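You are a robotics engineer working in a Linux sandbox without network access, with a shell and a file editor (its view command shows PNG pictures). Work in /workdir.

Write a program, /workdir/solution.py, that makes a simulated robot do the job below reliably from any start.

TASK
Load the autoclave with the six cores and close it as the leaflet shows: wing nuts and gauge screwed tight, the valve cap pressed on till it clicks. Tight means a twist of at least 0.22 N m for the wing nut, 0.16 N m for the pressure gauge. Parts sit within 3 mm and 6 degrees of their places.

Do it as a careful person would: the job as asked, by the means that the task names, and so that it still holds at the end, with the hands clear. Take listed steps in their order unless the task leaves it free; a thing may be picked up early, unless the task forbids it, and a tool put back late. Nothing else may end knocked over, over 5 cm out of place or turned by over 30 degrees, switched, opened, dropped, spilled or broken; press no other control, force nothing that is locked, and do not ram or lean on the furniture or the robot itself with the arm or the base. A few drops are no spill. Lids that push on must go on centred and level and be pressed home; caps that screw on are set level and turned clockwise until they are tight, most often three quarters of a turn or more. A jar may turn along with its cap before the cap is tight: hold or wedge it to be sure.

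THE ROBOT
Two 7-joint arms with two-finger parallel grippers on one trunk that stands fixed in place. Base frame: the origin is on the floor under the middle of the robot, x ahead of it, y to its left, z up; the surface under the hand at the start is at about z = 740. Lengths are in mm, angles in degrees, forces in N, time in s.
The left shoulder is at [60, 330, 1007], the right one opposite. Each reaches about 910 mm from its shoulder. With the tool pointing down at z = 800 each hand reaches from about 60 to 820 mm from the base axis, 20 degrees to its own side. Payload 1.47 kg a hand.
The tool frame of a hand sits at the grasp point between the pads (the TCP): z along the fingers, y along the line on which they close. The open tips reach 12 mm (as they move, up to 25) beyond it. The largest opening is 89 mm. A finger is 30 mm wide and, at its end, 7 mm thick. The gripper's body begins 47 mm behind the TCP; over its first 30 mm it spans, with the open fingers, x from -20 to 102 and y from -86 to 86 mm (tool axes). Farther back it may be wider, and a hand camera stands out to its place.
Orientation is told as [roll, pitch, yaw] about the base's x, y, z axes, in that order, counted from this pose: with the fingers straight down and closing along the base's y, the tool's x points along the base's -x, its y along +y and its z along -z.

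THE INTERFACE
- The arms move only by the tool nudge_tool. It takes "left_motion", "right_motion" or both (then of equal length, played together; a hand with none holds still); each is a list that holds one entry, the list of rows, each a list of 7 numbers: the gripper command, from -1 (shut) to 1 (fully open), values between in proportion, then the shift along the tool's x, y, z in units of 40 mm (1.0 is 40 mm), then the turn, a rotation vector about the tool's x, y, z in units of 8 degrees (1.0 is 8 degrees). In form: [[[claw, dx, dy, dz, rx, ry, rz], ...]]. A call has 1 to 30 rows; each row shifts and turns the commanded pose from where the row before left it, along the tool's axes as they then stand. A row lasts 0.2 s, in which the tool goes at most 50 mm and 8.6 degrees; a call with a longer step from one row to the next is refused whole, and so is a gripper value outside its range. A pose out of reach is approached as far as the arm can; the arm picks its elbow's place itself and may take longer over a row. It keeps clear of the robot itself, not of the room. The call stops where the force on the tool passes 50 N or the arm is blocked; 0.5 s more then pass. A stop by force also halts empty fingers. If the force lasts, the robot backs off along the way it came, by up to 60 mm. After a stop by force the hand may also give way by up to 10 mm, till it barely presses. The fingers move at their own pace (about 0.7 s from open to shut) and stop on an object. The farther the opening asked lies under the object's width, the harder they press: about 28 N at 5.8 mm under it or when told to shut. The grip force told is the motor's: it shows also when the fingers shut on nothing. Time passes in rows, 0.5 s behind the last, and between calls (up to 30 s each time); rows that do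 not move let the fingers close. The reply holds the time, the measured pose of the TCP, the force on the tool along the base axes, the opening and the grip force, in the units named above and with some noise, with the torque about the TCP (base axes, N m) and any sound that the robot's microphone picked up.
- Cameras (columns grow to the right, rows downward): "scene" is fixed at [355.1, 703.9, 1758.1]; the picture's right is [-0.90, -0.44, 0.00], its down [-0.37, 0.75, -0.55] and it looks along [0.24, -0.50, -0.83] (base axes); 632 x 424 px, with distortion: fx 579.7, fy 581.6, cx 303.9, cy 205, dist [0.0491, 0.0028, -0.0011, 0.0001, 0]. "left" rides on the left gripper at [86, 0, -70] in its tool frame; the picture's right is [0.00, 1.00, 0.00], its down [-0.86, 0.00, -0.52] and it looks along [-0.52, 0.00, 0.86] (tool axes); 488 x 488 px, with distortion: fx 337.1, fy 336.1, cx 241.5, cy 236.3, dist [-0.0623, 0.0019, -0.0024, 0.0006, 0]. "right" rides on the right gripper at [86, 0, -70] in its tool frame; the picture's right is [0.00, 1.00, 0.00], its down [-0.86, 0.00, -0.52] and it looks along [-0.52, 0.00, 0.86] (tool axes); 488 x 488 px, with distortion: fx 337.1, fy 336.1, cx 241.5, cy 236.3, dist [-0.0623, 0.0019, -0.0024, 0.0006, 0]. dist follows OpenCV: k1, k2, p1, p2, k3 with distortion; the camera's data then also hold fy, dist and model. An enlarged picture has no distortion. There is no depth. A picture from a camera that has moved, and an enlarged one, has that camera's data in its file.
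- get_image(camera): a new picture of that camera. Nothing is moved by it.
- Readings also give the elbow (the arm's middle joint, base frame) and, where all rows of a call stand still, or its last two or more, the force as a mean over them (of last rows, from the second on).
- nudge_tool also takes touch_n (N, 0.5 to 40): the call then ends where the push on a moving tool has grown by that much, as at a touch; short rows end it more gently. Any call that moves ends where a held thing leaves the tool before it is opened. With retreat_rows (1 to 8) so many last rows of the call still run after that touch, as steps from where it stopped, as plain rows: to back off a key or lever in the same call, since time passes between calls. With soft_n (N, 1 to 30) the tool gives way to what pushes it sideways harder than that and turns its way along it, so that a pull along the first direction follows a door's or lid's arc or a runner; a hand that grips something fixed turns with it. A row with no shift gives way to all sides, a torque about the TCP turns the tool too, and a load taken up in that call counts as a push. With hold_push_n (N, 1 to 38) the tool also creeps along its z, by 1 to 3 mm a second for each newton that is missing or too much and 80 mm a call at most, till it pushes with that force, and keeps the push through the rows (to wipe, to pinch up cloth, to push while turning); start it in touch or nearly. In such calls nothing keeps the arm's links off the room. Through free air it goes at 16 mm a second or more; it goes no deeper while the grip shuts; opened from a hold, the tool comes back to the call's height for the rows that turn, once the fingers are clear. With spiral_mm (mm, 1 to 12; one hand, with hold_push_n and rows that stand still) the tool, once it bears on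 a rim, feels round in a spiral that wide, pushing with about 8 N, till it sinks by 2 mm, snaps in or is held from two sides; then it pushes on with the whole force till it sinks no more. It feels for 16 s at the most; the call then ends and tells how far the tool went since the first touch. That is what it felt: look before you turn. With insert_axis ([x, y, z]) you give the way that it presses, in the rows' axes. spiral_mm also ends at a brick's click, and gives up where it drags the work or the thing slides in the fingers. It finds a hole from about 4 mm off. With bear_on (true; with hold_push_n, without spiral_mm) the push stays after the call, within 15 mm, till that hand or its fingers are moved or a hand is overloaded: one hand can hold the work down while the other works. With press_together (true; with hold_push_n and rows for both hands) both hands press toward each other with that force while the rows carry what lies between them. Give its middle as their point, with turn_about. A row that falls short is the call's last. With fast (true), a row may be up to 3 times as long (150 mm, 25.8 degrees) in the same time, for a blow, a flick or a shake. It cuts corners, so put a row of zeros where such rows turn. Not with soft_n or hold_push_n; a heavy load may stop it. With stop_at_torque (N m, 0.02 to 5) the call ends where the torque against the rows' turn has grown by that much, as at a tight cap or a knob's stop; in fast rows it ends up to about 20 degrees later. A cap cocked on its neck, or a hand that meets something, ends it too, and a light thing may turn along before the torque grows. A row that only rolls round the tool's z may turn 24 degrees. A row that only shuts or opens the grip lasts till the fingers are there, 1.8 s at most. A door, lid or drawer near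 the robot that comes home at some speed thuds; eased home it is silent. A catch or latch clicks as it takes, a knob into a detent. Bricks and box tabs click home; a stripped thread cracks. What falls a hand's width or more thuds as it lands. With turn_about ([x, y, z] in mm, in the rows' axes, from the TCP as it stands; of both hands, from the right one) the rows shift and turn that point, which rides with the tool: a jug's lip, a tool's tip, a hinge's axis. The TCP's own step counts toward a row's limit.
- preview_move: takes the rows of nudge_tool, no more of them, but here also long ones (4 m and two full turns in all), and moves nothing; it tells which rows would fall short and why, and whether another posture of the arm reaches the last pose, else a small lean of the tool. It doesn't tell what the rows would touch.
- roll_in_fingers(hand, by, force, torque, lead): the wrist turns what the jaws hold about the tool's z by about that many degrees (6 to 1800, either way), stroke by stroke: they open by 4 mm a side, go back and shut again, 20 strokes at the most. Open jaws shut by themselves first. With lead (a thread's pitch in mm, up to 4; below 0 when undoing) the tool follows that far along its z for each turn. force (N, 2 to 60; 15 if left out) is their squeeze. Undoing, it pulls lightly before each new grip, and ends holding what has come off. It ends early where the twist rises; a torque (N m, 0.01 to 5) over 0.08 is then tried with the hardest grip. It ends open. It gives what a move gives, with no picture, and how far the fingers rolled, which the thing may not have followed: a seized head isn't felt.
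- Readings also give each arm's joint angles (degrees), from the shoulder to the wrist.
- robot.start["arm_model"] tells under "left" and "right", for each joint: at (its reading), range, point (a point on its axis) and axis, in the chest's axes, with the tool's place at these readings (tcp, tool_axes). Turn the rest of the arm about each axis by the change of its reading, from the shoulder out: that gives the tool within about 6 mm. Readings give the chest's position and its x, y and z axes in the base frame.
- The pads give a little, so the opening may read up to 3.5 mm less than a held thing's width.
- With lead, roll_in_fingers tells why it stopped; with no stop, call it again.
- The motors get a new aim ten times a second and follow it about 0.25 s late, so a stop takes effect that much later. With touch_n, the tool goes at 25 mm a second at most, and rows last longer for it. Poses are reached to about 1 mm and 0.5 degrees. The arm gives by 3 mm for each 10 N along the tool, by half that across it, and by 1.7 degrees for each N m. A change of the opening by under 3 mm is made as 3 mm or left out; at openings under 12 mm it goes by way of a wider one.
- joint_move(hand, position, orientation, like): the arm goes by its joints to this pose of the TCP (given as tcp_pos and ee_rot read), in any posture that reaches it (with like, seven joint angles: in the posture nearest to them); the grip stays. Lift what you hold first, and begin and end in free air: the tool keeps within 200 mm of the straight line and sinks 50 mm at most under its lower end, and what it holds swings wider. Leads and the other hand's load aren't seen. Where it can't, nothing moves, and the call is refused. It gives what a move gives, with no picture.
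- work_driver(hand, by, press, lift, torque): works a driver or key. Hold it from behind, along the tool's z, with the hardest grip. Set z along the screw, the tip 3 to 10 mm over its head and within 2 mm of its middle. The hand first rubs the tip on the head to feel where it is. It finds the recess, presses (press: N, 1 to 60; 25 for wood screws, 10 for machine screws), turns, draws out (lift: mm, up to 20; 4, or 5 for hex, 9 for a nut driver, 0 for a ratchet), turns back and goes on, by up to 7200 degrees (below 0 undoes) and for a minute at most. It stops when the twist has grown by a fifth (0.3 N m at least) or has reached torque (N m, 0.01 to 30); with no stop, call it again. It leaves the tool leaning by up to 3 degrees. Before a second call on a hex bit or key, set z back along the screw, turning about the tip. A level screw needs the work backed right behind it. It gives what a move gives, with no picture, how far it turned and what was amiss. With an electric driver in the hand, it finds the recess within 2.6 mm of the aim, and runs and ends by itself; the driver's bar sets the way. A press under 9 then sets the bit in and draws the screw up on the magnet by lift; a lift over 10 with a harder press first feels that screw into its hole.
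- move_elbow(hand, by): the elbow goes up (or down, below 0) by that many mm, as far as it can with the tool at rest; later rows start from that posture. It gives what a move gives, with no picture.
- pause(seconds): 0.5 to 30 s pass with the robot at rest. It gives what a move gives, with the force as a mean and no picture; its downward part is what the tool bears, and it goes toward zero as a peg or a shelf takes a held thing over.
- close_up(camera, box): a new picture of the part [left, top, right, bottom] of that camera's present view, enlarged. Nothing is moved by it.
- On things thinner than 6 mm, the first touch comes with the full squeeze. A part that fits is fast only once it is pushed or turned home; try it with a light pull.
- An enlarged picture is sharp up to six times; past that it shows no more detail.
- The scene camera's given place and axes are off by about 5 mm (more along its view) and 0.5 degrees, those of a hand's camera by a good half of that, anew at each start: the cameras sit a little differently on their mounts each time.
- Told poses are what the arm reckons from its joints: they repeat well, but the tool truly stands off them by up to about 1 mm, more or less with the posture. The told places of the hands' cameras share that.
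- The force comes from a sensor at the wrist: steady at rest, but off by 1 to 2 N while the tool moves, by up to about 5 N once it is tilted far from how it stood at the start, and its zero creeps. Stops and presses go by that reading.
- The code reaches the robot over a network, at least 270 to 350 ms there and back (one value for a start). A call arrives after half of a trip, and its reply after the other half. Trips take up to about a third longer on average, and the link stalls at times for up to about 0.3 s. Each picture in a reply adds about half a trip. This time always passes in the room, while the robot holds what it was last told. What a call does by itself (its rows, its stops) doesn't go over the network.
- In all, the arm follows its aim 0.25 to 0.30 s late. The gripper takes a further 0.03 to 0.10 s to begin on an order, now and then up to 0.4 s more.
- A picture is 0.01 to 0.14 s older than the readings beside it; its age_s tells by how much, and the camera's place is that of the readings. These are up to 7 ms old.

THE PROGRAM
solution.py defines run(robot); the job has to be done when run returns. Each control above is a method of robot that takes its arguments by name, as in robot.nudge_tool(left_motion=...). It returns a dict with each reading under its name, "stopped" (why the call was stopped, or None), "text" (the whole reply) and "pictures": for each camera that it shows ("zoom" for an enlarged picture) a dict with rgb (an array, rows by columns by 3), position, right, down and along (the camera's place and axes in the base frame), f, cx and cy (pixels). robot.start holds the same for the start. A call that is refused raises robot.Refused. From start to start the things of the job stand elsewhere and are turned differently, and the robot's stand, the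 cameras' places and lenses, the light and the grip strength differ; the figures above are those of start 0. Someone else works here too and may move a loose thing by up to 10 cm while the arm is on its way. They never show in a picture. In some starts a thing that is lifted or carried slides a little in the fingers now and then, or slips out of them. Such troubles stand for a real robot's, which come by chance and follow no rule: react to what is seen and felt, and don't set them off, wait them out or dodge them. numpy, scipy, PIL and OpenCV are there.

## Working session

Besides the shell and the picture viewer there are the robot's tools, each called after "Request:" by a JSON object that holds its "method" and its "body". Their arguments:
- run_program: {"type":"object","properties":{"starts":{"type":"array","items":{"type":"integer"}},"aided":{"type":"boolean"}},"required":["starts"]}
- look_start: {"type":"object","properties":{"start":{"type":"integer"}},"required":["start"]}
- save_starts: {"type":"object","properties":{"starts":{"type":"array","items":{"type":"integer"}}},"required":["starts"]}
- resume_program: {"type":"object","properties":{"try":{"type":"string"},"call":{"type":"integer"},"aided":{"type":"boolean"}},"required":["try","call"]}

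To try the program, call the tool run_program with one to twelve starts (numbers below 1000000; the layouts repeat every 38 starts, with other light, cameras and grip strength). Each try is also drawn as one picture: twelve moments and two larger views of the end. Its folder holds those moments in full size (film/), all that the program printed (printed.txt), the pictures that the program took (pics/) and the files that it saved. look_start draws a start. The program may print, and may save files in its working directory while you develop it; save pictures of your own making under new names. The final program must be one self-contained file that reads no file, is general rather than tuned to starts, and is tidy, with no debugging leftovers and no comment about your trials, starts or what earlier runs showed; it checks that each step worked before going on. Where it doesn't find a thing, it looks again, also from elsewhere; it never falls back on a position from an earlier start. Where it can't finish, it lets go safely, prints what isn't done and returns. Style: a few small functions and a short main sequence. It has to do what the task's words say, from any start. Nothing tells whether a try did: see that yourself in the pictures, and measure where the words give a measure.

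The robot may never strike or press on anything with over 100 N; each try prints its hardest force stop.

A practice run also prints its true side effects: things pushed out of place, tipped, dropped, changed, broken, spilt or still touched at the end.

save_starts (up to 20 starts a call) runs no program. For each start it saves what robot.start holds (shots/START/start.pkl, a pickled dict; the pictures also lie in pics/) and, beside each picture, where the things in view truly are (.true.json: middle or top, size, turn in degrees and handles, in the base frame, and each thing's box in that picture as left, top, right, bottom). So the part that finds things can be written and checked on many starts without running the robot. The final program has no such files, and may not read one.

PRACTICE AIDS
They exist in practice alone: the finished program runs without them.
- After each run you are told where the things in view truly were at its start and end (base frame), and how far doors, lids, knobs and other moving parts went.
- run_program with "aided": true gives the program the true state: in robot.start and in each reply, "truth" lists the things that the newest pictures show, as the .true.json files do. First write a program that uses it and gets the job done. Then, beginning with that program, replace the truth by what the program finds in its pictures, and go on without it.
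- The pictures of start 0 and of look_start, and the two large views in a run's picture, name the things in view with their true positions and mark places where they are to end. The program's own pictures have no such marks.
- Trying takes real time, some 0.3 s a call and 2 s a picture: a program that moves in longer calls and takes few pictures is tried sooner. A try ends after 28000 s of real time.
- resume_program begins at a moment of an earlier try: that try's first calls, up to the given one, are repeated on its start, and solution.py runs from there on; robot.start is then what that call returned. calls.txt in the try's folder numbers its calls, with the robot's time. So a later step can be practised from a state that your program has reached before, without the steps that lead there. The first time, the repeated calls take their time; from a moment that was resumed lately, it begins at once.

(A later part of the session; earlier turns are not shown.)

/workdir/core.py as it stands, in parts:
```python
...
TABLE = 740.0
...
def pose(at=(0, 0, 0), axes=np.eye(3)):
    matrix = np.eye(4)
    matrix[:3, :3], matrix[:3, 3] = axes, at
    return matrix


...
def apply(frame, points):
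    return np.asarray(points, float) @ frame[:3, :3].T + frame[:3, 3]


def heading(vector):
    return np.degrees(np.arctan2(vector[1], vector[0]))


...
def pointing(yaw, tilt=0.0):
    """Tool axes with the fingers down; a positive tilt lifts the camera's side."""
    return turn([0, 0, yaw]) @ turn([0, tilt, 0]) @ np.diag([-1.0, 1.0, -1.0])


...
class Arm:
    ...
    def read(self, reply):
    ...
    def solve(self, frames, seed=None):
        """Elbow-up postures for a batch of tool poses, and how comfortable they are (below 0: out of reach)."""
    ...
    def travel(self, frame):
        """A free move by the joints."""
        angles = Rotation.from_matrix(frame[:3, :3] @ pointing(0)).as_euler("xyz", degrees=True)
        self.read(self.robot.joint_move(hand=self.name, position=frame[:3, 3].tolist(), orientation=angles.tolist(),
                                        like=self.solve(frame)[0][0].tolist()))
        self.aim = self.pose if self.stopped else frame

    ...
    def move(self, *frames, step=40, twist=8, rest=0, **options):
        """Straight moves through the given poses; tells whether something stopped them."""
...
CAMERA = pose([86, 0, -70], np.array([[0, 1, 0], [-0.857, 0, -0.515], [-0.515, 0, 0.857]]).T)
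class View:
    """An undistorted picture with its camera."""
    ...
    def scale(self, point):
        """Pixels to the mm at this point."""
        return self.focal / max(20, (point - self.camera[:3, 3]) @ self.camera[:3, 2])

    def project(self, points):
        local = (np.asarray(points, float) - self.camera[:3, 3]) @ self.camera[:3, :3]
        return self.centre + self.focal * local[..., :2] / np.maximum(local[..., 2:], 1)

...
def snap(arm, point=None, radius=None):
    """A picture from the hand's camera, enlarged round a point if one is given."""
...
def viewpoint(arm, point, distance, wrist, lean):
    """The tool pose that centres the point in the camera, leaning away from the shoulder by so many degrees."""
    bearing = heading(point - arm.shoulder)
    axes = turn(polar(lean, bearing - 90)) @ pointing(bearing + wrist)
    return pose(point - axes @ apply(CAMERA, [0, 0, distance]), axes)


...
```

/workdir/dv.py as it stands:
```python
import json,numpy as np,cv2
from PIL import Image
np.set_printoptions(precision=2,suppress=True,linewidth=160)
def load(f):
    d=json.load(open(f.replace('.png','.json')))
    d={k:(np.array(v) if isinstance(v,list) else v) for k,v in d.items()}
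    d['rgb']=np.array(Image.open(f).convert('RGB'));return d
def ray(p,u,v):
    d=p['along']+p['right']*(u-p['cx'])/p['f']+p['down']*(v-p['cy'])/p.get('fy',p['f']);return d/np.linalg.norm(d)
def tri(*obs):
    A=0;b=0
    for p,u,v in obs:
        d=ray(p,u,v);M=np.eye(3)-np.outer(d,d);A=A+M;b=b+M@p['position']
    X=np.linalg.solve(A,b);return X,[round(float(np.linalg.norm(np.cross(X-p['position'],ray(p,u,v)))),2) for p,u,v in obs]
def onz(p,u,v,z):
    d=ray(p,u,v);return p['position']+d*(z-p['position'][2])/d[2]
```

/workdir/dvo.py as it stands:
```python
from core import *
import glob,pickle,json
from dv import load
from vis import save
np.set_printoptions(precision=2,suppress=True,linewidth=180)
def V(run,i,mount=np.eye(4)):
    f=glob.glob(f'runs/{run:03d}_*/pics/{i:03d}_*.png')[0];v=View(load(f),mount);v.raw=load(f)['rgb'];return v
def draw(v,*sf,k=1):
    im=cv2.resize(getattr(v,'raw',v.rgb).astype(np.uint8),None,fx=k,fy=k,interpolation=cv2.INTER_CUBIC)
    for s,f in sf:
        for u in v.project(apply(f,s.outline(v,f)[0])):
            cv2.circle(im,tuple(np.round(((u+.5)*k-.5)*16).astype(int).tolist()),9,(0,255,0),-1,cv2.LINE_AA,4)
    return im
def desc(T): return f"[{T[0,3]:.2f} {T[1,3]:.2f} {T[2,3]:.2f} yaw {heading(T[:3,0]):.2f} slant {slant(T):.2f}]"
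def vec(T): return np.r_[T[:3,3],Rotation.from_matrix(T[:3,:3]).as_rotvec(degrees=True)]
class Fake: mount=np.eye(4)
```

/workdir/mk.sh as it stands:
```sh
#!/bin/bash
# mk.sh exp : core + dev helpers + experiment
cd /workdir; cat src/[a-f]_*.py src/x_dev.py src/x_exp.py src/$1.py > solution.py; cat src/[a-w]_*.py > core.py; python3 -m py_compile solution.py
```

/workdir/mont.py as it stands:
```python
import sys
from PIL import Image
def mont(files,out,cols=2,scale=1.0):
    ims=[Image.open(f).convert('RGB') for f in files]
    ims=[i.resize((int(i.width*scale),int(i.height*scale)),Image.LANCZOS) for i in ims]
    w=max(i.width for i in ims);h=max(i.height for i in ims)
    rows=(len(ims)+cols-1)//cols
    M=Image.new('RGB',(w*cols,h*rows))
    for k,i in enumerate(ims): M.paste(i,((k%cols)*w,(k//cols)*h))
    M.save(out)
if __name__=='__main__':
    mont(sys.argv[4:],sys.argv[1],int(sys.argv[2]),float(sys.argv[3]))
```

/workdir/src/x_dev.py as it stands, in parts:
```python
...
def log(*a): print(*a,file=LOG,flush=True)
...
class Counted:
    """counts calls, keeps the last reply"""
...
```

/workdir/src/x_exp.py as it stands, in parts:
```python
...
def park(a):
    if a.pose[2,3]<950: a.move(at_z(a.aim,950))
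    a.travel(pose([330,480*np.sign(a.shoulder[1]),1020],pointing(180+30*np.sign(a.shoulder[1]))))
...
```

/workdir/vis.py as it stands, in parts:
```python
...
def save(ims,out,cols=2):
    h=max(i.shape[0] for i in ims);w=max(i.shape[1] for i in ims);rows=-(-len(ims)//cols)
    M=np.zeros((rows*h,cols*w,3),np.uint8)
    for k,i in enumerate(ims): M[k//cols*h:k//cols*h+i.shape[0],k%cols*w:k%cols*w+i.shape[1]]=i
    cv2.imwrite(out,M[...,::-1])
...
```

```bash
cd /workdir; d=$(ls -d runs/* | tail -1); cat $d/log.txt; tail -1 $d/calls.txt; rm v/a.png; python3 mont.py v/a.png 3 0.67 $d/{look_wing,hand_wing,hand_wing2,look_wing_up}.png $(ls $d/pics/*.png | tail -3 | head -1)
```

```text
look wing [566.99 -107.19 749.21 | z [-1.    0.01  0.  ] hx -90.7] 0.69
   truth wing nut [382.0, 57.0, 748.0] 174.0 90 [740.0, 756.0]
   truth wing nut [426.0, -48.0, 748.0] 67.0 90 [740.0, 756.0]
choose 0 gap 2.3 ease -13.0 psi 154.0
[541.21 -106.87 766.73 | z [ 0.85 -0.01 -0.53] hx -0.7] 0
down right [541.00 -107.20 767.20 | z [ 0.85 -0.01 -0.53] hx -0.5] err [-0.21 -0.33  0.47] w 49.6 F [-0.6  0.3  0.5] T [-0.03  0.06 -0.06] ['clock: 237.2', 'stops so far: 1, the hardest at 68 N']
shut right [540.90 -107.20 767.30 | z [ 0.85 -0.01 -0.53] hx -0.5] err [-0.31 -0.33  0.57] w 38.0 F [-0.65  0.24  0.27] T [-0.04  0.05 -0.07] ['clock: 238.9', 'stops so far: 1, the hardest at 68 N']
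lift right [541.20 -107.80 807.00 | z [ 0.85 -0.01 -0.53] hx -0.6] err [-0.01 -0.93  0.27] w 38.0 F [-1.2  0.  -0.2] T [ 0.   -0.05 -0.03] ['clock: 241.6', 'stops so far: 1, the hardest at 68 N']
inhand wing [567.29 -107.84 788.91 | z [-1.    0.01  0.  ] hx -90.8] -> [567.14 -107.75 788.13 | z [-1.    0.03 -0.06] hx -91.9] 0.72
   truth wing nut [382.0, 57.0, 748.0] 174.0 90 [740.0, 756.0]
   truth wing nut [426.0, -48.0, 748.0] 67.0 90 [740.0, 756.0]
choose 3 gap 1.0 ease 57.0 psi 283.0
inhand wing2 [530.13 -130.18 785.93 | z [0. 0. 1.] hx 44.9] -> [530.77 -130.18 785.40 | z [-0.01  0.01  1.  ] hx 49.0] 0.79
   truth wing nut [382.0, 57.0, 748.0] 174.0 90 [740.0, 756.0]
   truth wing nut [426.0, -48.0, 748.0] 67.0 90 [740.0, 756.0]
17
down right [518.20 -113.60 776.30 | z [ 0.3  -0.47 -0.83] hx 125.4] err [-0.56 -0.54  0.  ] w 38.0 F [-1.1 -0.2  0.6] T [ 0.02 -0.05  0.05] ['clock: 252.0', 'stops so far: 1, the hardest at 68 N', "stopped in row 3 (right hand): TOUCH's line, as far along as the tool got"]
  at [529.34 -130.62 750.65 | z [0. 0. 1.] hx 45.0]
open right [518.30 -113.70 776.30 | z [ 0.3  -0.47 -0.83] hx 125.4] err [-0.46 -0.64  0.  ] w 50.0 F [-0.86 -0.26  0.16] T [ 0.03 -0.05  0.06] ['clock: 253.7', 'stops so far: 1, the hardest at 68 N']
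look wing_up [529.56 -129.12 739.95 | z [ 0. -0.  1.] hx 48.4] 0.08
   truth wing nut [382.0, 57.0, 748.0] 174.0 90 [740.0, 756.0]
   truth wing nut [426.0, -48.0, 748.0] 67.0 90 [740.0, 756.0]
calls 29
175 267.7 s close_up
```

View /workdir/v/a.png

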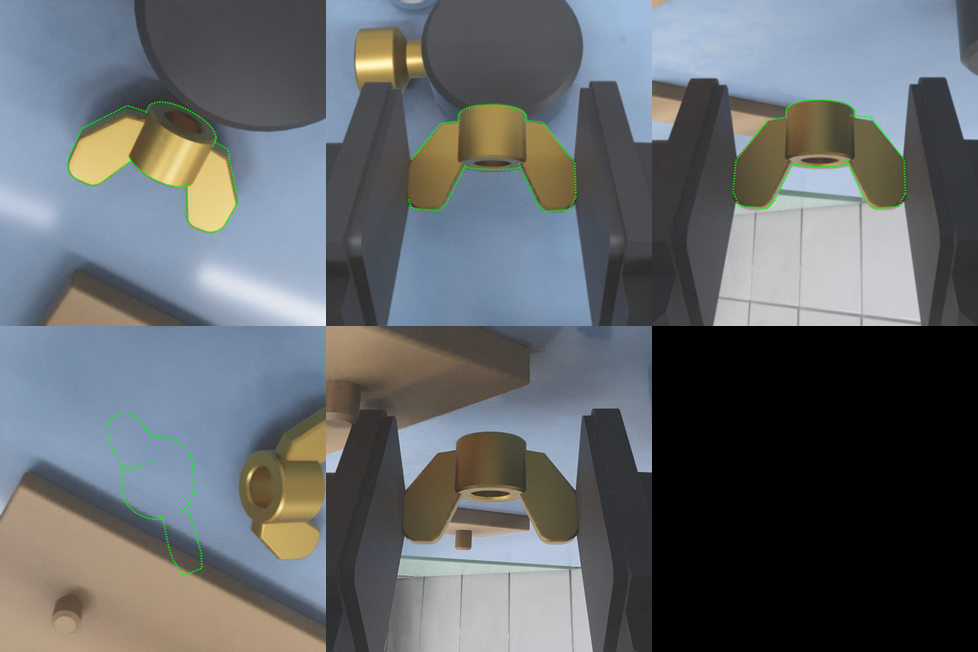

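```bash
cd /workdir
cat > src/x7.py <<'E'
def overhead(arm,point,height):
    axes=pointing(heading(np.asarray(point)-arm.shoulder)+180,31)
    return pose(np.asarray(point)-axes@apply(CAMERA,[0,0,height]),axes)
def ortho(v,z,x0=250,x1=950,y0=-600,y1=650,k=1.0):
    X,Y=np.meshgrid(np.arange(x0,x1,k),np.arange(y0,y1,k),indexing='ij')
    u=v.project(np.stack([X,Y,np.full_like(X,z)],-1)).astype(np.float32)
    return cv2.remap(v.rgb,u[...,0],u[...,1],cv2.INTER_LINEAR)
def ringscore(im,r):
    g=cv2.GaussianBlur(im.astype(np.float32),(0,0),1.5)
    gx=cv2.Sobel(g,-1,1,0)/8;gy=cv2.Sobel(g,-1,0,1)/8
    a=(gx*gx-gy*gy).sum(2);b=(2*gx*gy).sum(2);m=np.hypot(a,b)+4
    n=int(r+4);yy,xx=np.mgrid[-n:n+1,-n:n+1];t=np.arctan2(yy,xx);w=np.exp(-(np.hypot(xx,yy)-r)**2/2);w/=w.sum()
    return cv2.filter2D(a/m,-1,w*np.cos(2*t))+cv2.filter2D(b/m,-1,w*np.sin(2*t))
def run(robot):
    robot=Counted(robot);L,R=Arm(robot,'left'),Arm(robot,'right');D={'survey':[],'calib':{},'truth':{}}
    def shot(a,*k):
        a.move(rest=1);v=snap(a,*k)
        for t in robot.last['truth']: D['truth'][(t['name'],tuple(t['centre']))]=t
        return v,(a.name,robot.last['pictures']['zoom'],a.pose)
    park(R);V=[]
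    for a,s in ((L,1),(R,-1)):
        for x,y in ((520,420),(520,140),(750,150)):
            a.travel(overhead(a,[x,s*y,TABLE],380));v,p=shot(a);V.append(v);D['survey'].append(p)
        sc=[ringscore(o,78)+ringscore(o,49) for o in (ortho(v,841) for v in V[-3:])];sc=np.max(sc,0);i,j=np.unravel_index(sc.argmax(),sc.shape);c=np.array([250+i,j-600,840.]);log(c,sc.max())
        D['calib'][a.name]=[];D['pot']=c
        for d,p,l in ((250,70,12),(230,120,0),(220,180,40),(300,180,12),(230,240,0),(250,290,12)):
            for extra in (0,10,20,30):
                F=viewpoint(a,c,d,p,l+extra)
                if a.solve(F)[1][0]>0: break
            a.travel(F);D['calib'][a.name].append(shot(a,c,120)[1])
        park(a)
    pickle.dump(D,open('data.pkl','wb'))
E
./mk.sh x7
```

```text
(no output)
```

Request:
{"method": "run_program", "body": {"starts": [0,1,2,7,9,10,11,12,13,18,19,43], "aided": true}}

```text
start 0: the program ran to its end; ended at 79 s after 57 calls; force stops 0; side effects: none; picture: runs/019_start0/film.png
truly, at the start (base frame, mm): lower carrier middle [702.0, 234.0, 779.0], turned 91.0 degrees; core shelf middle [563.0, 230.0, 754.0], turned -80.0 degrees; concrete core middle [428.0, 194.0, 752.0], turned -5.0 degrees; concrete core middle [394.0, 127.0, 752.0], turned 60.0 degrees; concrete core middle [764.0, 63.0, 752.0], turned -125.0 degrees; concrete core middle [496.0, 324.0, 752.0], turned 135.0 degrees; concrete core middle [356.0, 270.0, 752.0], turned 90.0 degrees; concrete core middle [487.0, 398.0, 752.0], turned -171.0 degrees; red seal middle [672.0, 415.0, 744.0], turned -92.0 degrees; autoclave lid middle [734.0, -139.0, 760.0], turned 88.0 degrees; thick washer middle [435.0, -113.0, 757.0], turned -98.0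 degrees; thick washer middle [428.0, -163.0, 757.0], turned -98.0 degrees; thick washer middle [421.0, -212.0, 757.0], turned -98.0 degrees; thick washer middle [413.0, -262.0, 757.0], turned -98.0 degrees; wing nut middle [382.0, 57.0, 748.0], turned 174.0 degrees; wing nut middle [426.0, -48.0, 748.0], turned 67.0 degrees
truly, at the end (base frame, mm): lower carrier middle [702.0, 234.0, 779.0], turned 91.0 degrees; core shelf middle [563.0, 230.0, 754.0], turned -80.0 degrees; concrete core middle [428.0, 194.0, 752.0], turned -5.0 degrees; concrete core middle [394.0, 127.0, 752.0], turned 60.0 degrees; concrete core middle [764.0, 63.0, 752.0], turned -125.0 degrees; concrete core middle [496.0, 324.0, 752.0], turned 135.0 degrees; concrete core middle [356.0, 270.0, 752.0], turned 90.0 degrees; concrete core middle [487.0, 398.0, 752.0], turned -171.0 degrees; red seal middle [672.0, 415.0, 744.0], turned -92.0 degrees; autoclave lid middle [734.0, -139.0, 760.0], turned 88.0 degrees; thick washer middle [435.0, -113.0, 757.0], turned -98.0 degrees; thick washer middle [428.0, -163.0, 757.0], turned -98.0 degrees; thick washer middle [421.0, -212.0, 757.0], turned -98.0 degrees; thick washer middle [413.0, -262.0, 757.0], turned -98.0 degrees; wing nut middle [382.0, 57.0, 748.0], turned 174.0 degrees; wing nut middle [426.0, -48.0, 748.0], turned 67.0 degrees

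start 1: the program ran to its end; ended at 86 s after 57 calls; force stops 0; side effects: none; picture: runs/019_start1/film.png
truly, at the start (base frame, mm): lower carrier middle [513.0, -72.0, 779.0], turned -64.0 degrees; core shelf middle [790.0, 388.0, 754.0], turned 73.0 degrees; concrete core middle [724.0, 297.0, 752.0], turned 102.0 degrees; concrete core middle [475.0, 164.0, 752.0], turned -15.0 degrees; concrete core middle [591.0, 285.0, 752.0], turned 55.0 degrees; concrete core middle [582.0, 144.0, 752.0], turned 179.0 degrees; concrete core middle [772.0, -18.0, 752.0], turned -72.0 degrees; concrete core middle [667.0, 85.0, 752.0], turned -161.0 degrees; red seal middle [747.0, 186.0, 744.0], turned 82.0 degrees; autoclave lid middle [810.0, -171.0, 760.0], turned -160.0 degrees; thick washer middle [467.0, -190.0, 757.0], turned -82.0 degrees; thick washer middle [474.0, -239.0, 757.0], turned -82.0 degrees; thick washer middle [481.0, -289.0, 757.0], turned -82.0 degrees; thick washer middle [488.0, -338.0, 757.0], turned -82.0 degrees; wing nut middle [501.0, 108.0, 748.0], turned 121.0 degrees; wing nut middle [595.0, -240.0, 748.0], turned -99.0 degrees
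truly, at the end (base frame, mm): lower carrier middle [513.0, -72.0, 779.0], turned -64.0 degrees; core shelf middle [790.0, 388.0, 754.0], turned 73.0 degrees; concrete core middle [724.0, 297.0, 752.0], turned 102.0 degrees; concrete core middle [475.0, 164.0, 752.0], turned -15.0 degrees; concrete core middle [591.0, 285.0, 752.0], turned 55.0 degrees; concrete core middle [582.0, 144.0, 752.0], turned 179.0 degrees; concrete core middle [772.0, -18.0, 752.0], turned -72.0 degrees; concrete core middle [667.0, 85.0, 752.0], turned -161.0 degrees; red seal middle [747.0, 186.0, 744.0], turned 82.0 degrees; autoclave lid middle [810.0, -171.0, 760.0], turned -160.0 degrees; thick washer middle [467.0, -190.0, 757.0], turned -82.0 degrees; thick washer middle [474.0, -239.0, 757.0], turned -82.0 degrees; thick washer middle [481.0, -289.0, 757.0], turned -82.0 degrees; thick washer middle [488.0, -338.0, 757.0], turned -82.0 degrees; wing nut middle [501.0, 108.0, 748.0], turned 121.0 degrees; wing nut middle [595.0, -240.0, 748.0], turned -99.0 degrees

start 2: the program ran to its end; ended at 88 s after 57 calls; force stops 0; side effects: none; picture: runs/019_start2/film.png
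truly, at the start (base frame, mm): lower carrier middle [596.0, 152.0, 779.0], turned -146.0 degrees; core shelf middle [356.0, 168.0, 754.0], turned 64.0 degrees; concrete core middle [462.0, 391.0, 752.0], turned 59.0 degrees; concrete core middle [473.0, 214.0, 752.0], turned 146.0 degrees; concrete core middle [383.0, -19.0, 752.0], turned 167.0 degrees; concrete core middle [378.0, 406.0, 752.0], turned 138.0 degrees; concrete core middle [444.0, 499.0, 752.0], turned 161.0 degrees; concrete core middle [387.0, 340.0, 752.0], turned 52.0 degrees; red seal middle [588.0, 337.0, 744.0], turned 45.0 degrees; autoclave lid middle [720.0, -217.0, 760.0], turned -86.0 degrees; thick washer middle [349.0, -211.0, 757.0], turned -88.0 degrees; thick washer middle [351.0, -261.0, 757.0], turned -88.0 degrees; thick washer middle [352.0, -311.0, 757.0], turned -88.0 degrees; thick washer middle [354.0, -361.0, 757.0], turned -88.0 degrees; wing nut middle [464.0, -118.0, 748.0], turned 138.0 degrees; wing nut middle [560.0, -250.0, 748.0], turned -58.0 degrees
truly, at the end (base frame, mm): lower carrier middle [596.0, 152.0, 779.0], turned -146.0 degrees; core shelf middle [356.0, 168.0, 754.0], turned 64.0 degrees; concrete core middle [462.0, 391.0, 752.0], turned 59.0 degrees; concrete core middle [473.0, 214.0, 752.0], turned 146.0 degrees; concrete core middle [383.0, -19.0, 752.0], turned 167.0 degrees; concrete core middle [378.0, 406.0, 752.0], turned 138.0 degrees; concrete core middle [444.0, 499.0, 752.0], turned 161.0 degrees; concrete core middle [387.0, 340.0, 752.0], turned 52.0 degrees; red seal middle [588.0, 337.0, 744.0], turned 45.0 degrees; autoclave lid middle [720.0, -217.0, 760.0], turned -86.0 degrees; thick washer middle [349.0, -211.0, 757.0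], turned -88.0 degrees; thick washer middle [351.0, -261.0, 757.0], turned -88.0 degrees; thick washer middle [352.0, -311.0, 757.0], turned -88.0 degrees; thick washer middle [354.0, -361.0, 757.0], turned -88.0 degrees; wing nut middle [464.0, -118.0, 748.0], turned 138.0 degrees; wing nut middle [560.0, -250.0, 748.0], turned -58.0 degrees

start 7: the program ran to its end; ended at 83 s after 57 calls; force stops 0; side effects: none; picture: runs/019_start7/film.png
truly, at the start (base frame, mm): lower carrier middle [615.0, 101.0, 779.0], turned 125.0 degrees; core shelf middle [415.0, 121.0, 754.0], turned 0.0 degrees; concrete core middle [357.0, 328.0, 752.0], turned 113.0 degrees; concrete core middle [366.0, -27.0, 752.0], turned -26.0 degrees; concrete core middle [724.0, -22.0, 752.0], turned -98.0 degrees; concrete core middle [511.0, 209.0, 752.0], turned -94.0 degrees; concrete core middle [737.0, 140.0, 752.0], turned 23.0 degrees; concrete core middle [578.0, 248.0, 752.0], turned 90.0 degrees; red seal middle [694.0, 325.0, 744.0], turned -94.0 degrees; autoclave lid middle [596.0, -253.0, 760.0], turned -12.0 degrees; thick washer middle [358.0, -189.0, 757.0], turned -88.0 degrees; thick washer middle [360.0, -239.0, 757.0], turned -88.0 degrees; thick washer middle [362.0, -289.0, 757.0], turned -88.0 degrees; thick washer middle [364.0, -339.0, 757.0], turned -88.0 degrees; wing nut middle [434.0, -64.0, 748.0], turned -107.0 degrees; wing nut middle [629.0, -502.0, 748.0], turned -177.0 degrees
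truly, at the end (base frame, mm): lower carrier middle [615.0, 101.0, 779.0], turned 125.0 degrees; core shelf middle [415.0, 121.0, 754.0], turned 0.0 degrees; concrete core middle [357.0, 328.0, 752.0], turned 113.0 degrees; concrete core middle [366.0, -27.0, 752.0], turned -26.0 degrees; concrete core middle [724.0, -22.0, 752.0], turned -98.0 degrees; concrete core middle [511.0, 209.0, 752.0], turned -94.0 degrees; concrete core middle [737.0, 140.0, 752.0], turned 23.0 degrees; concrete core middle [578.0, 248.0, 752.0], turned 90.0 degrees; red seal middle [694.0, 325.0, 744.0], turned -94.0 degrees; autoclave lid middle [596.0, -253.0, 760.0], turned -12.0 degrees; thick washer middle [358.0, -189.0, 757.0], turned -88.0 degrees; thick washer middle [360.0, -239.0, 757.0], turned -88.0 degrees; thick washer middle [362.0, -289.0, 757.0], turned -88.0 degrees; thick washer middle [364.0, -339.0, 757.0], turned -88.0 degrees; wing nut middle [434.0, -64.0, 748.0], turned -107.0 degrees; wing nut middle [629.0, -502.0, 748.0], turned -177.0 degrees

start 9: the program ran to its end; ended at 83 s after 57 calls; force stops 0; side effects: none; picture: runs/019_start9/film.png
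truly, at the start (base frame, mm): lower carrier middle [436.0, 203.0, 779.0], turned 179.0 degrees; core shelf middle [321.0, -5.0, 754.0], turned 164.0 degrees; concrete core middle [584.0, 223.0, 752.0], turned 48.0 degrees; concrete core middle [446.0, 351.0, 752.0], turned -87.0 degrees; concrete core middle [288.0, 115.0, 752.0], turned -85.0 degrees; concrete core middle [467.0, 298.0, 752.0], turned 38.0 degrees; concrete core middle [326.0, 346.0, 752.0], turned -58.0 degrees; concrete core middle [343.0, 117.0, 752.0], turned 101.0 degrees; red seal middle [627.0, 332.0, 744.0], turned 176.0 degrees; autoclave lid middle [640.0, -187.0, 760.0], turned -72.0 degrees; thick washer middle [345.0, -165.0, 757.0], turned -90.0 degrees; thick washer middle [345.0, -215.0, 757.0], turned -90.0 degrees; thick washer middle [345.0, -265.0, 757.0], turned -90.0 degrees; thick washer middle [345.0, -315.0, 757.0], turned -90.0 degrees; wing nut middle [288.0, -267.0, 748.0], turned 47.0 degrees; wing nut middle [444.0, -293.0, 748.0], turned 98.0 degrees
truly, at the end (base frame, mm): lower carrier middle [436.0, 203.0, 779.0], turned 179.0 degrees; core shelf middle [321.0, -5.0, 754.0], turned 164.0 degrees; concrete core middle [584.0, 223.0, 752.0], turned 48.0 degrees; concrete core middle [446.0, 351.0, 752.0], turned -87.0 degrees; concrete core middle [288.0, 115.0, 752.0], turned -85.0 degrees; concrete core middle [467.0, 298.0, 752.0], turned 38.0 degrees; concrete core middle [326.0, 346.0, 752.0], turned -58.0 degrees; concrete core middle [343.0, 117.0, 752.0], turned 101.0 degrees; red seal middle [627.0, 332.0, 744.0], turned 176.0 degrees; autoclave lid middle [640.0, -187.0, 760.0], turned -72.0 degrees; thick washer middle [345.0, -165.0, 757.0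], turned -90.0 degrees; thick washer middle [345.0, -215.0, 757.0], turned -90.0 degrees; thick washer middle [345.0, -265.0, 757.0], turned -90.0 degrees; thick washer middle [345.0, -315.0, 757.0], turned -90.0 degrees; wing nut middle [288.0, -267.0, 748.0], turned 47.0 degrees; wing nut middle [444.0, -293.0, 748.0], turned 98.0 degrees

start 10: the program ran to its end; ended at 83 s after 57 calls; force stops 0; side effects: none; picture: runs/019_start10/film.png
truly, at the start (base frame, mm): lower carrier middle [617.0, 144.0, 779.0], turned -80.0 degrees; core shelf middle [391.0, 71.0, 754.0], turned 27.0 degrees; concrete core middle [715.0, 109.0, 752.0], turned -154.0 degrees; concrete core middle [334.0, 321.0, 752.0], turned -122.0 degrees; concrete core middle [615.0, 280.0, 752.0], turned 122.0 degrees; concrete core middle [681.0, 288.0, 752.0], turned -122.0 degrees; concrete core middle [721.0, 182.0, 752.0], turned -179.0 degrees; concrete core middle [496.0, 319.0, 752.0], turned -82.0 degrees; red seal middle [398.0, 216.0, 744.0], turned -81.0 degrees; autoclave lid middle [583.0, -249.0, 760.0], turned 179.0 degrees; thick washer middle [369.0, -249.0, 757.0], turned -69.0 degrees; thick washer middle [386.0, -296.0, 757.0], turned -69.0 degrees; thick washer middle [404.0, -343.0, 757.0], turned -69.0 degrees; thick washer middle [421.0, -390.0, 757.0], turned -69.0 degrees; wing nut middle [416.0, -463.0, 748.0], turned 164.0 degrees; wing nut middle [489.0, -413.0, 748.0], turned -84.0 degrees
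truly, at the end (base frame, mm): lower carrier middle [617.0, 144.0, 779.0], turned -80.0 degrees; core shelf middle [391.0, 71.0, 754.0], turned 27.0 degrees; concrete core middle [715.0, 109.0, 752.0], turned -154.0 degrees; concrete core middle [334.0, 321.0, 752.0], turned -122.0 degrees; concrete core middle [615.0, 280.0, 752.0], turned 122.0 degrees; concrete core middle [681.0, 288.0, 752.0], turned -122.0 degrees; concrete core middle [721.0, 182.0, 752.0], turned -179.0 degrees; concrete core middle [496.0, 319.0, 752.0], turned -82.0 degrees; red seal middle [398.0, 216.0, 744.0], turned -81.0 degrees; autoclave lid middle [583.0, -249.0, 760.0], turned 179.0 degrees; thick washer middle [369.0, -249.0, 757.0], turned -69.0 degrees; thick washer middle [386.0, -296.0, 757.0], turned -69.0 degrees; thick washer middle [404.0, -343.0, 757.0], turned -69.0 degrees; thick washer middle [421.0, -390.0, 757.0], turned -69.0 degrees; wing nut middle [416.0, -463.0, 748.0], turned 164.0 degrees; wing nut middle [489.0, -413.0, 748.0], turned -84.0 degrees

start 11: the program ran to its end; ended at 88 s after 57 calls; force stops 0; side effects: none; picture: runs/019_start11/film.png
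truly, at the start (base frame, mm): lower carrier middle [773.0, 127.0, 779.0], turned 45.0 degrees; core shelf middle [571.0, 102.0, 754.0], turned 72.0 degrees; concrete core middle [508.0, 9.0, 752.0], turned -20.0 degrees; concrete core middle [453.0, 188.0, 752.0], turned -66.0 degrees; concrete core middle [446.0, 22.0, 752.0], turned -115.0 degrees; concrete core middle [669.0, 117.0, 752.0], turned 1.0 degrees; concrete core middle [638.0, 256.0, 752.0], turned -144.0 degrees; concrete core middle [553.0, 285.0, 752.0], turned 139.0 degrees; red seal middle [767.0, 320.0, 744.0], turned -81.0 degrees; autoclave lid middle [836.0, -158.0, 760.0], turned -4.0 degrees; thick washer middle [500.0, -264.0, 757.0], turned -81.0 degrees; thick washer middle [508.0, -314.0, 757.0], turned -81.0 degrees; thick washer middle [516.0, -363.0, 757.0], turned -81.0 degrees; thick washer middle [524.0, -412.0, 757.0], turned -81.0 degrees; wing nut middle [715.0, -350.0, 748.0], turned 170.0 degrees; wing nut middle [425.0, -233.0, 748.0], turned 70.0 degrees
truly, at the end (base frame, mm): lower carrier middle [773.0, 127.0, 779.0], turned 45.0 degrees; core shelf middle [571.0, 102.0, 754.0], turned 72.0 degrees; concrete core middle [508.0, 9.0, 752.0], turned -20.0 degrees; concrete core middle [453.0, 188.0, 752.0], turned -66.0 degrees; concrete core middle [446.0, 22.0, 752.0], turned -115.0 degrees; concrete core middle [669.0, 117.0, 752.0], turned 1.0 degrees; concrete core middle [638.0, 256.0, 752.0], turned -144.0 degrees; concrete core middle [553.0, 285.0, 752.0], turned 139.0 degrees; red seal middle [767.0, 320.0, 744.0], turned -81.0 degrees; autoclave lid middle [836.0, -158.0, 760.0], turned -4.0 degrees; thick washer middle [500.0, -264.0, 757.0], turned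 -81.0 degrees; thick washer middle [508.0, -314.0, 757.0], turned -81.0 degrees; thick washer middle [516.0, -363.0, 757.0], turned -81.0 degrees; thick washer middle [524.0, -412.0, 757.0], turned -81.0 degrees; wing nut middle [715.0, -350.0, 748.0], turned 170.0 degrees; wing nut middle [425.0, -233.0, 748.0], turned 70.0 degrees

start 12: the program ran to its end; ended at 82 s after 57 calls; force stops 0; side effects: none; picture: runs/019_start12/film.png
truly, at the start (base frame, mm): lower carrier middle [656.0, 174.0, 779.0], turned -7.0 degrees; core shelf middle [477.0, 250.0, 754.0], turned 116.0 degrees; concrete core middle [500.0, 381.0, 752.0], turned 27.0 degrees; concrete core middle [485.0, 145.0, 752.0], turned -154.0 degrees; concrete core middle [414.0, 94.0, 752.0], turned -132.0 degrees; concrete core middle [429.0, 422.0, 752.0], turned -124.0 degrees; concrete core middle [735.0, 18.0, 752.0], turned -101.0 degrees; concrete core middle [367.0, 286.0, 752.0], turned -55.0 degrees; red seal middle [647.0, 376.0, 744.0], turned 95.0 degrees; autoclave lid middle [713.0, -170.0, 760.0], turned 69.0 degrees; thick washer middle [375.0, -143.0, 757.0], turned -98.0 degrees; thick washer middle [368.0, -193.0, 757.0], turned -98.0 degrees; thick washer middle [361.0, -242.0, 757.0], turned -98.0 degrees; thick washer middle [354.0, -292.0, 757.0], turned -98.0 degrees; wing nut middle [655.0, 63.0, 748.0], turned 30.0 degrees; wing nut middle [582.0, -177.0, 748.0], turned 77.0 degrees
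truly, at the end (base frame, mm): lower carrier middle [656.0, 174.0, 779.0], turned -7.0 degrees; core shelf middle [477.0, 250.0, 754.0], turned 116.0 degrees; concrete core middle [500.0, 381.0, 752.0], turned 27.0 degrees; concrete core middle [485.0, 145.0, 752.0], turned -154.0 degrees; concrete core middle [414.0, 94.0, 752.0], turned -132.0 degrees; concrete core middle [429.0, 422.0, 752.0], turned -124.0 degrees; concrete core middle [735.0, 18.0, 752.0], turned -101.0 degrees; concrete core middle [367.0, 286.0, 752.0], turned -55.0 degrees; red seal middle [647.0, 376.0, 744.0], turned 95.0 degrees; autoclave lid middle [713.0, -170.0, 760.0], turned 69.0 degrees; thick washer middle [375.0, -143.0, 757.0], turned -98.0 degrees; thick washer middle [368.0, -193.0, 757.0], turned -98.0 degrees; thick washer middle [361.0, -242.0, 757.0], turned -98.0 degrees; thick washer middle [354.0, -292.0, 757.0], turned -98.0 degrees; wing nut middle [655.0, 63.0, 748.0], turned 30.0 degrees; wing nut middle [582.0, -177.0, 748.0], turned 77.0 degrees

start 13: the program ran to its end; ended at 85 s after 57 calls; force stops 0; side effects: none; picture: runs/019_start13/film.png
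truly, at the start (base frame, mm): lower carrier middle [420.0, -36.0, 779.0], turned 26.0 degrees; core shelf middle [608.0, 176.0, 754.0], turned 98.0 degrees; concrete core middle [506.0, 245.0, 752.0], turned -43.0 degrees; concrete core middle [521.0, 322.0, 752.0], turned 34.0 degrees; concrete core middle [599.0, 328.0, 752.0], turned -81.0 degrees; concrete core middle [496.0, 184.0, 752.0], turned 92.0 degrees; concrete core middle [454.0, 286.0, 752.0], turned 10.0 degrees; concrete core middle [455.0, 111.0, 752.0], turned 42.0 degrees; red seal middle [748.0, 207.0, 744.0], turned -10.0 degrees; autoclave lid middle [755.0, -247.0, 760.0], turned 2.0 degrees; thick washer middle [460.0, -219.0, 757.0], turned -85.0 degrees; thick washer middle [465.0, -269.0, 757.0], turned -85.0 degrees; thick washer middle [469.0, -319.0, 757.0], turned -85.0 degrees; thick washer middle [474.0, -368.0, 757.0], turned -85.0 degrees; wing nut middle [537.0, -166.0, 748.0], turned 53.0 degrees; wing nut middle [526.0, -434.0, 748.0], turned -176.0 degrees
truly, at the end (base frame, mm): lower carrier middle [420.0, -36.0, 779.0], turned 26.0 degrees; core shelf middle [608.0, 176.0, 754.0], turned 98.0 degrees; concrete core middle [506.0, 245.0, 752.0], turned -43.0 degrees; concrete core middle [521.0, 322.0, 752.0], turned 34.0 degrees; concrete core middle [599.0, 328.0, 752.0], turned -81.0 degrees; concrete core middle [496.0, 184.0, 752.0], turned 92.0 degrees; concrete core middle [454.0, 286.0, 752.0], turned 10.0 degrees; concrete core middle [455.0, 111.0, 752.0], turned 42.0 degrees; red seal middle [748.0, 207.0, 744.0], turned -10.0 degrees; autoclave lid middle [755.0, -247.0, 760.0], turned 2.0 degrees; thick washer middle [460.0, -219.0, 757.0], turned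 -85.0 degrees; thick washer middle [465.0, -269.0, 757.0], turned -85.0 degrees; thick washer middle [469.0, -319.0, 757.0], turned -85.0 degrees; thick washer middle [474.0, -368.0, 757.0], turned -85.0 degrees; wing nut middle [537.0, -166.0, 748.0], turned 53.0 degrees; wing nut middle [526.0, -434.0, 748.0], turned -176.0 degrees

start 18: the program ran to its end; ended at 88 s after 57 calls; force stops 0; side effects: none; picture: runs/019_start18/film.png
truly, at the start (base frame, mm): lower carrier middle [744.0, 271.0, 779.0], turned 16.0 degrees; core shelf middle [578.0, 346.0, 754.0], turned -128.0 degrees; concrete core middle [471.0, 136.0, 752.0], turned -179.0 degrees; concrete core middle [504.0, 236.0, 752.0], turned 90.0 degrees; concrete core middle [667.0, 522.0, 752.0], turned 25.0 degrees; concrete core middle [533.0, 469.0, 752.0], turned -147.0 degrees; concrete core middle [741.0, 538.0, 752.0], turned 153.0 degrees; concrete core middle [459.0, 470.0, 752.0], turned -105.0 degrees; red seal middle [750.0, 425.0, 744.0], turned -91.0 degrees; autoclave lid middle [753.0, -138.0, 760.0], turned 83.0 degrees; thick washer middle [536.0, -31.0, 757.0], turned -82.0 degrees; thick washer middle [543.0, -80.0, 757.0], turned -82.0 degrees; thick washer middle [550.0, -130.0, 757.0], turned -82.0 degrees; thick washer middle [557.0, -179.0, 757.0], turned -82.0 degrees; wing nut middle [451.0, -54.0, 748.0], turned 76.0 degrees; wing nut middle [791.0, -314.0, 748.0], turned -35.0 degrees
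truly, at the end (base frame, mm): lower carrier middle [744.0, 271.0, 779.0], turned 16.0 degrees; core shelf middle [578.0, 346.0, 754.0], turned -128.0 degrees; concrete core middle [471.0, 136.0, 752.0], turned -179.0 degrees; concrete core middle [504.0, 236.0, 752.0], turned 90.0 degrees; concrete core middle [667.0, 522.0, 752.0], turned 25.0 degrees; concrete core middle [533.0, 469.0, 752.0], turned -147.0 degrees; concrete core middle [741.0, 538.0, 752.0], turned 153.0 degrees; concrete core middle [459.0, 470.0, 752.0], turned -105.0 degrees; red seal middle [750.0, 425.0, 744.0], turned -91.0 degrees; autoclave lid middle [753.0, -138.0, 760.0], turned 83.0 degrees; thick washer middle [536.0, -31.0, 757.0], turned -82.0 degrees; thick washer middle [543.0, -80.0, 757.0], turned -82.0 degrees; thick washer middle [550.0, -130.0, 757.0], turned -82.0 degrees; thick washer middle [557.0, -179.0, 757.0], turned -82.0 degrees; wing nut middle [451.0, -54.0, 748.0], turned 76.0 degrees; wing nut middle [791.0, -314.0, 748.0], turned -35.0 degrees

start 19: the program ran to its end; ended at 83 s after 57 calls; force stops 0; side effects: none; picture: runs/019_start19/film.png
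truly, at the start (base frame, mm): lower carrier middle [521.0, 232.0, 779.0], turned -91.0 degrees; core shelf middle [524.0, 425.0, 754.0], turned -180.0 degrees; concrete core middle [621.0, 208.0, 752.0], turned 20.0 degrees; concrete core middle [670.0, 271.0, 752.0], turned 147.0 degrees; concrete core middle [511.0, -74.0, 752.0], turned -101.0 degrees; concrete core middle [647.0, 335.0, 752.0], turned -92.0 degrees; concrete core middle [457.0, 117.0, 752.0], turned -38.0 degrees; concrete core middle [575.0, 84.0, 752.0], turned -102.0 degrees; red seal middle [746.0, 406.0, 744.0], turned -174.0 degrees; autoclave lid middle [678.0, -235.0, 760.0], turned 65.0 degrees; thick washer middle [495.0, -215.0, 757.0], turned -90.0 degrees; thick washer middle [495.0, -265.0, 757.0], turned -90.0 degrees; thick washer middle [495.0, -315.0, 757.0], turned -90.0 degrees; thick washer middle [495.0, -365.0, 757.0], turned -90.0 degrees; wing nut middle [552.0, -328.0, 756.0], turned 93.0 degrees; wing nut middle [430.0, -302.0, 748.0], turned 160.0 degrees
truly, at the end (base frame, mm): lower carrier middle [521.0, 232.0, 779.0], turned -91.0 degrees; core shelf middle [524.0, 425.0, 754.0], turned -180.0 degrees; concrete core middle [621.0, 208.0, 752.0], turned 20.0 degrees; concrete core middle [670.0, 271.0, 752.0], turned 147.0 degrees; concrete core middle [511.0, -74.0, 752.0], turned -101.0 degrees; concrete core middle [647.0, 335.0, 752.0], turned -92.0 degrees; concrete core middle [457.0, 117.0, 752.0], turned -38.0 degrees; concrete core middle [575.0, 84.0, 752.0], turned -102.0 degrees; red seal middle [746.0, 406.0, 744.0], turned -174.0 degrees; autoclave lid middle [678.0, -235.0, 760.0], turned 65.0 degrees; thick washer middle [495.0, -215.0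, 757.0], turned -90.0 degrees; thick washer middle [495.0, -265.0, 757.0], turned -90.0 degrees; thick washer middle [495.0, -315.0, 757.0], turned -90.0 degrees; thick washer middle [495.0, -365.0, 757.0], turned -90.0 degrees; wing nut middle [430.0, -302.0, 748.0], turned 160.0 degrees; wing nut middle [806.0, -271.0, 748.0], turned 146.0 degrees

start 43: the program ran to its end; ended at 83 s after 57 calls; force stops 0; side effects: none; picture: runs/019_start43/film.png
truly, at the start (base frame, mm): lower carrier middle [642.0, 22.0, 779.0], turned -82.0 degrees; core shelf middle [412.0, 106.0, 754.0], turned 8.0 degrees; concrete core middle [358.0, 221.0, 752.0], turned 43.0 degrees; concrete core middle [609.0, 196.0, 752.0], turned 106.0 degrees; concrete core middle [300.0, -37.0, 752.0], turned -55.0 degrees; concrete core middle [307.0, 61.0, 752.0], turned -38.0 degrees; concrete core middle [452.0, 355.0, 752.0], turned 21.0 degrees; concrete core middle [557.0, 135.0, 752.0], turned -129.0 degrees; red seal middle [636.0, 346.0, 744.0], turned 72.0 degrees; autoclave lid middle [556.0, -285.0, 760.0], turned -147.0 degrees; thick washer middle [336.0, -215.0, 757.0], turned -101.0 degrees; thick washer middle [327.0, -265.0, 757.0], turned -101.0 degrees; thick washer middle [318.0, -314.0, 757.0], turned -101.0 degrees; thick washer middle [308.0, -363.0, 757.0], turned -101.0 degrees; wing nut middle [296.0, -130.0, 748.0], turned 92.0 degrees; wing nut middle [678.0, -335.0, 748.0], turned 82.0 degrees
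truly, at the end (base frame, mm): lower carrier middle [642.0, 22.0, 779.0], turned -82.0 degrees; core shelf middle [412.0, 106.0, 754.0], turned 8.0 degrees; concrete core middle [358.0, 221.0, 752.0], turned 43.0 degrees; concrete core middle [609.0, 196.0, 752.0], turned 106.0 degrees; concrete core middle [300.0, -37.0, 752.0], turned -55.0 degrees; concrete core middle [307.0, 61.0, 752.0], turned -38.0 degrees; concrete core middle [452.0, 355.0, 752.0], turned 21.0 degrees; concrete core middle [557.0, 135.0, 752.0], turned -129.0 degrees; red seal middle [636.0, 346.0, 744.0], turned 72.0 degrees; autoclave lid middle [556.0, -285.0, 760.0], turned -147.0 degrees; thick washer middle [336.0, -215.0, 757.0], turned -101.0 degrees; thick washer middle [327.0, -265.0, 757.0], turned -101.0 degrees; thick washer middle [318.0, -314.0, 757.0], turned -101.0 degrees; thick washer middle [308.0, -363.0, 757.0], turned -101.0 degrees; wing nut middle [296.0, -130.0, 748.0], turned 92.0 degrees; wing nut middle [678.0, -335.0, 748.0], turned 82.0 degrees
```

```bash
cd /workdir
cat > sv.py <<'E'
from dvo import *
STARTS=[0,1,2,7,9,10,11,12,13,18,19,43]
def data(s): return pickle.load(open(f'runs/019_start{s}/data.pkl','rb'))
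E
python3 - <<'E'
from sv import *
for s in STARTS:
    D=data(s);c=D['pot'];n={}
    for (k,p),t in D['truth'].items(): n[k]=n.get(k,0)+1
    far={k:round(min(np.hypot(p[0]-60,p[1]-330),np.hypot(p[0]-60,p[1]+330))) for (k,p) in D['truth']if min(np.hypot(p[0]-60,p[1]-330),np.hypot(p[0]-60,p[1]+330))>712}
    print(s,c,open(f'runs/019_start{s}/log.txt').read().split()[-1][:4],len(D['truth']),far,[(k,p,t['tilt']) for (k,p),t in D['truth'].items() if k in('wing nut','pressure gauge','valve cap') and (t['tilt'] not in (0,90) or p[2] not in (748,751,753))])
D=data(7)
save([cv2.resize(p[1]['rgb'],(325,325),interpolation=cv2.INTER_AREA) for p in D['survey']+data(19)['survey'][3:]],'v/a.png',3)
print([t for t in D['truth'].values() if t['name'] in ('parts board','wooden holder','pressure gauge','valve cap')])
E
```

```text
0 [546.  63. 840.] 1.22 16 {'concrete core': 753} []
1 [649. -41. 840.] 1.27 16 {'core shelf': 732, 'concrete core': 777, 'autoclave lid': 767} []
2 [497.   9. 840.] 1.52 16 {} []
7 [550. -34. 840.] 1.60 16 {'concrete core': 732} []
9 [496.  12. 840.] 1.59 16 {} []
10 [548. -42. 840.] 1.63 16 {} []
11 [648. -43. 840.] 1.36 16 {'lower carrier': 741, 'autoclave lid': 795} []
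12 [546.   7. 840.] 1.43 16 {'concrete core': 744} []
13 [603. -38. 840.] 1.64 16 {} []
18 [ 689. -133.  840.] 0.63 16 {'concrete core': 712, 'autoclave lid': 719, 'wing nut': 731} []
19 [649. -37. 840.] 1.37 16 {} [('wing nut', (552.0, -328.0, 756.0), 90)]
43 [498. -91. 840.] 1.55 16 {} []
[]
```

View /workdir/v/a.png

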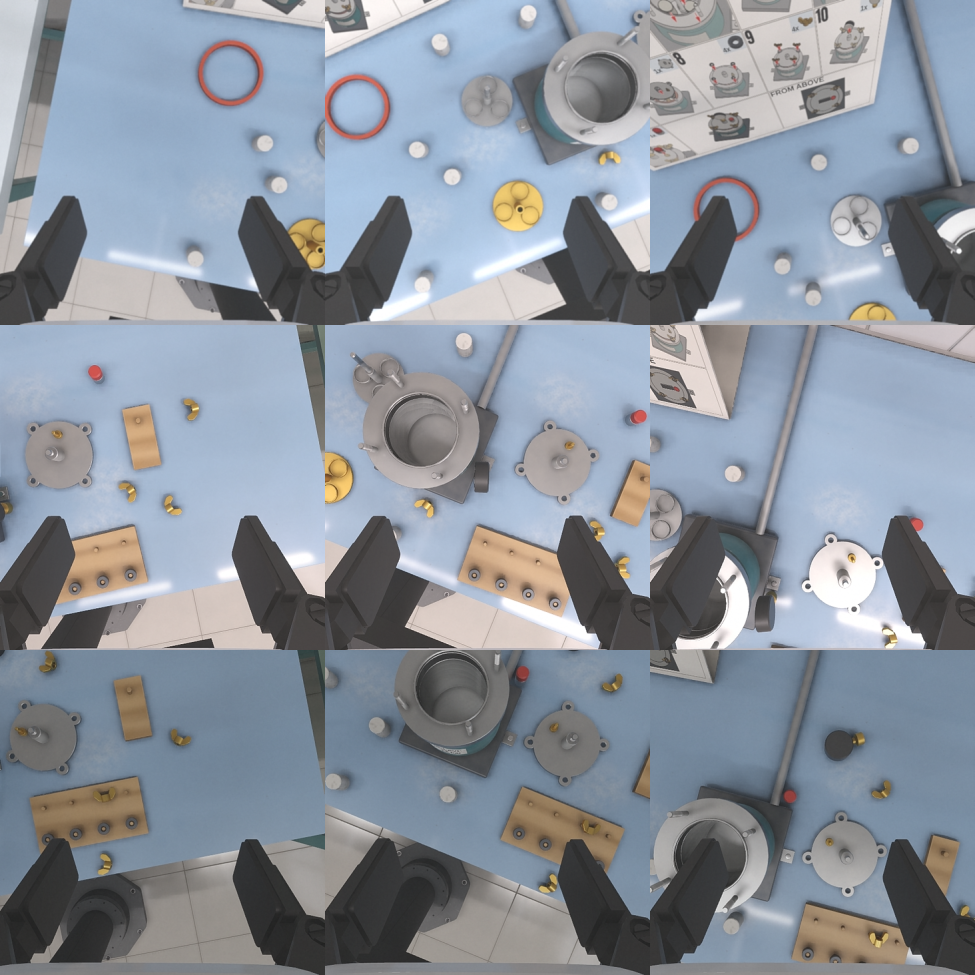

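```bash
cd /workdir; python3 - <<'E'
from sv import *
ims=[]
def crop(p,pt,r=70,n=325):
    v=View(p[1]);u=v.project(np.array(pt,float));s=v.scale(np.array(pt,float))*r
    M=np.array([[2*s/n,0,u[0]-s],[0,2*s/n,u[1]-s]]);im=cv2.warpAffine(p[1]['rgb'],M,(n,n),flags=cv2.INTER_CUBIC|cv2.WARP_INVERSE_MAP)
    return (255*(im/255)**.75).astype(np.uint8)
D=data(7)
for p in (D['survey'][4],D['survey'][3],D['calib']['right'][2]): ims.append(crop(p,[520,-125,780]))
for s,pt in ((2,[560,-400,750]),(12,[560,-340,750]),(9,[400,-280,750]),(10,[450,-420,750]),(11,[560,-330,750]),(13,[580,-150,750])):
    D=data(s);ims.append(crop(D['survey'][3 if pt[1]<-250 else 4],pt,110))
save(ims,'v/a.png',3)
E
```

```text
(no output)
```

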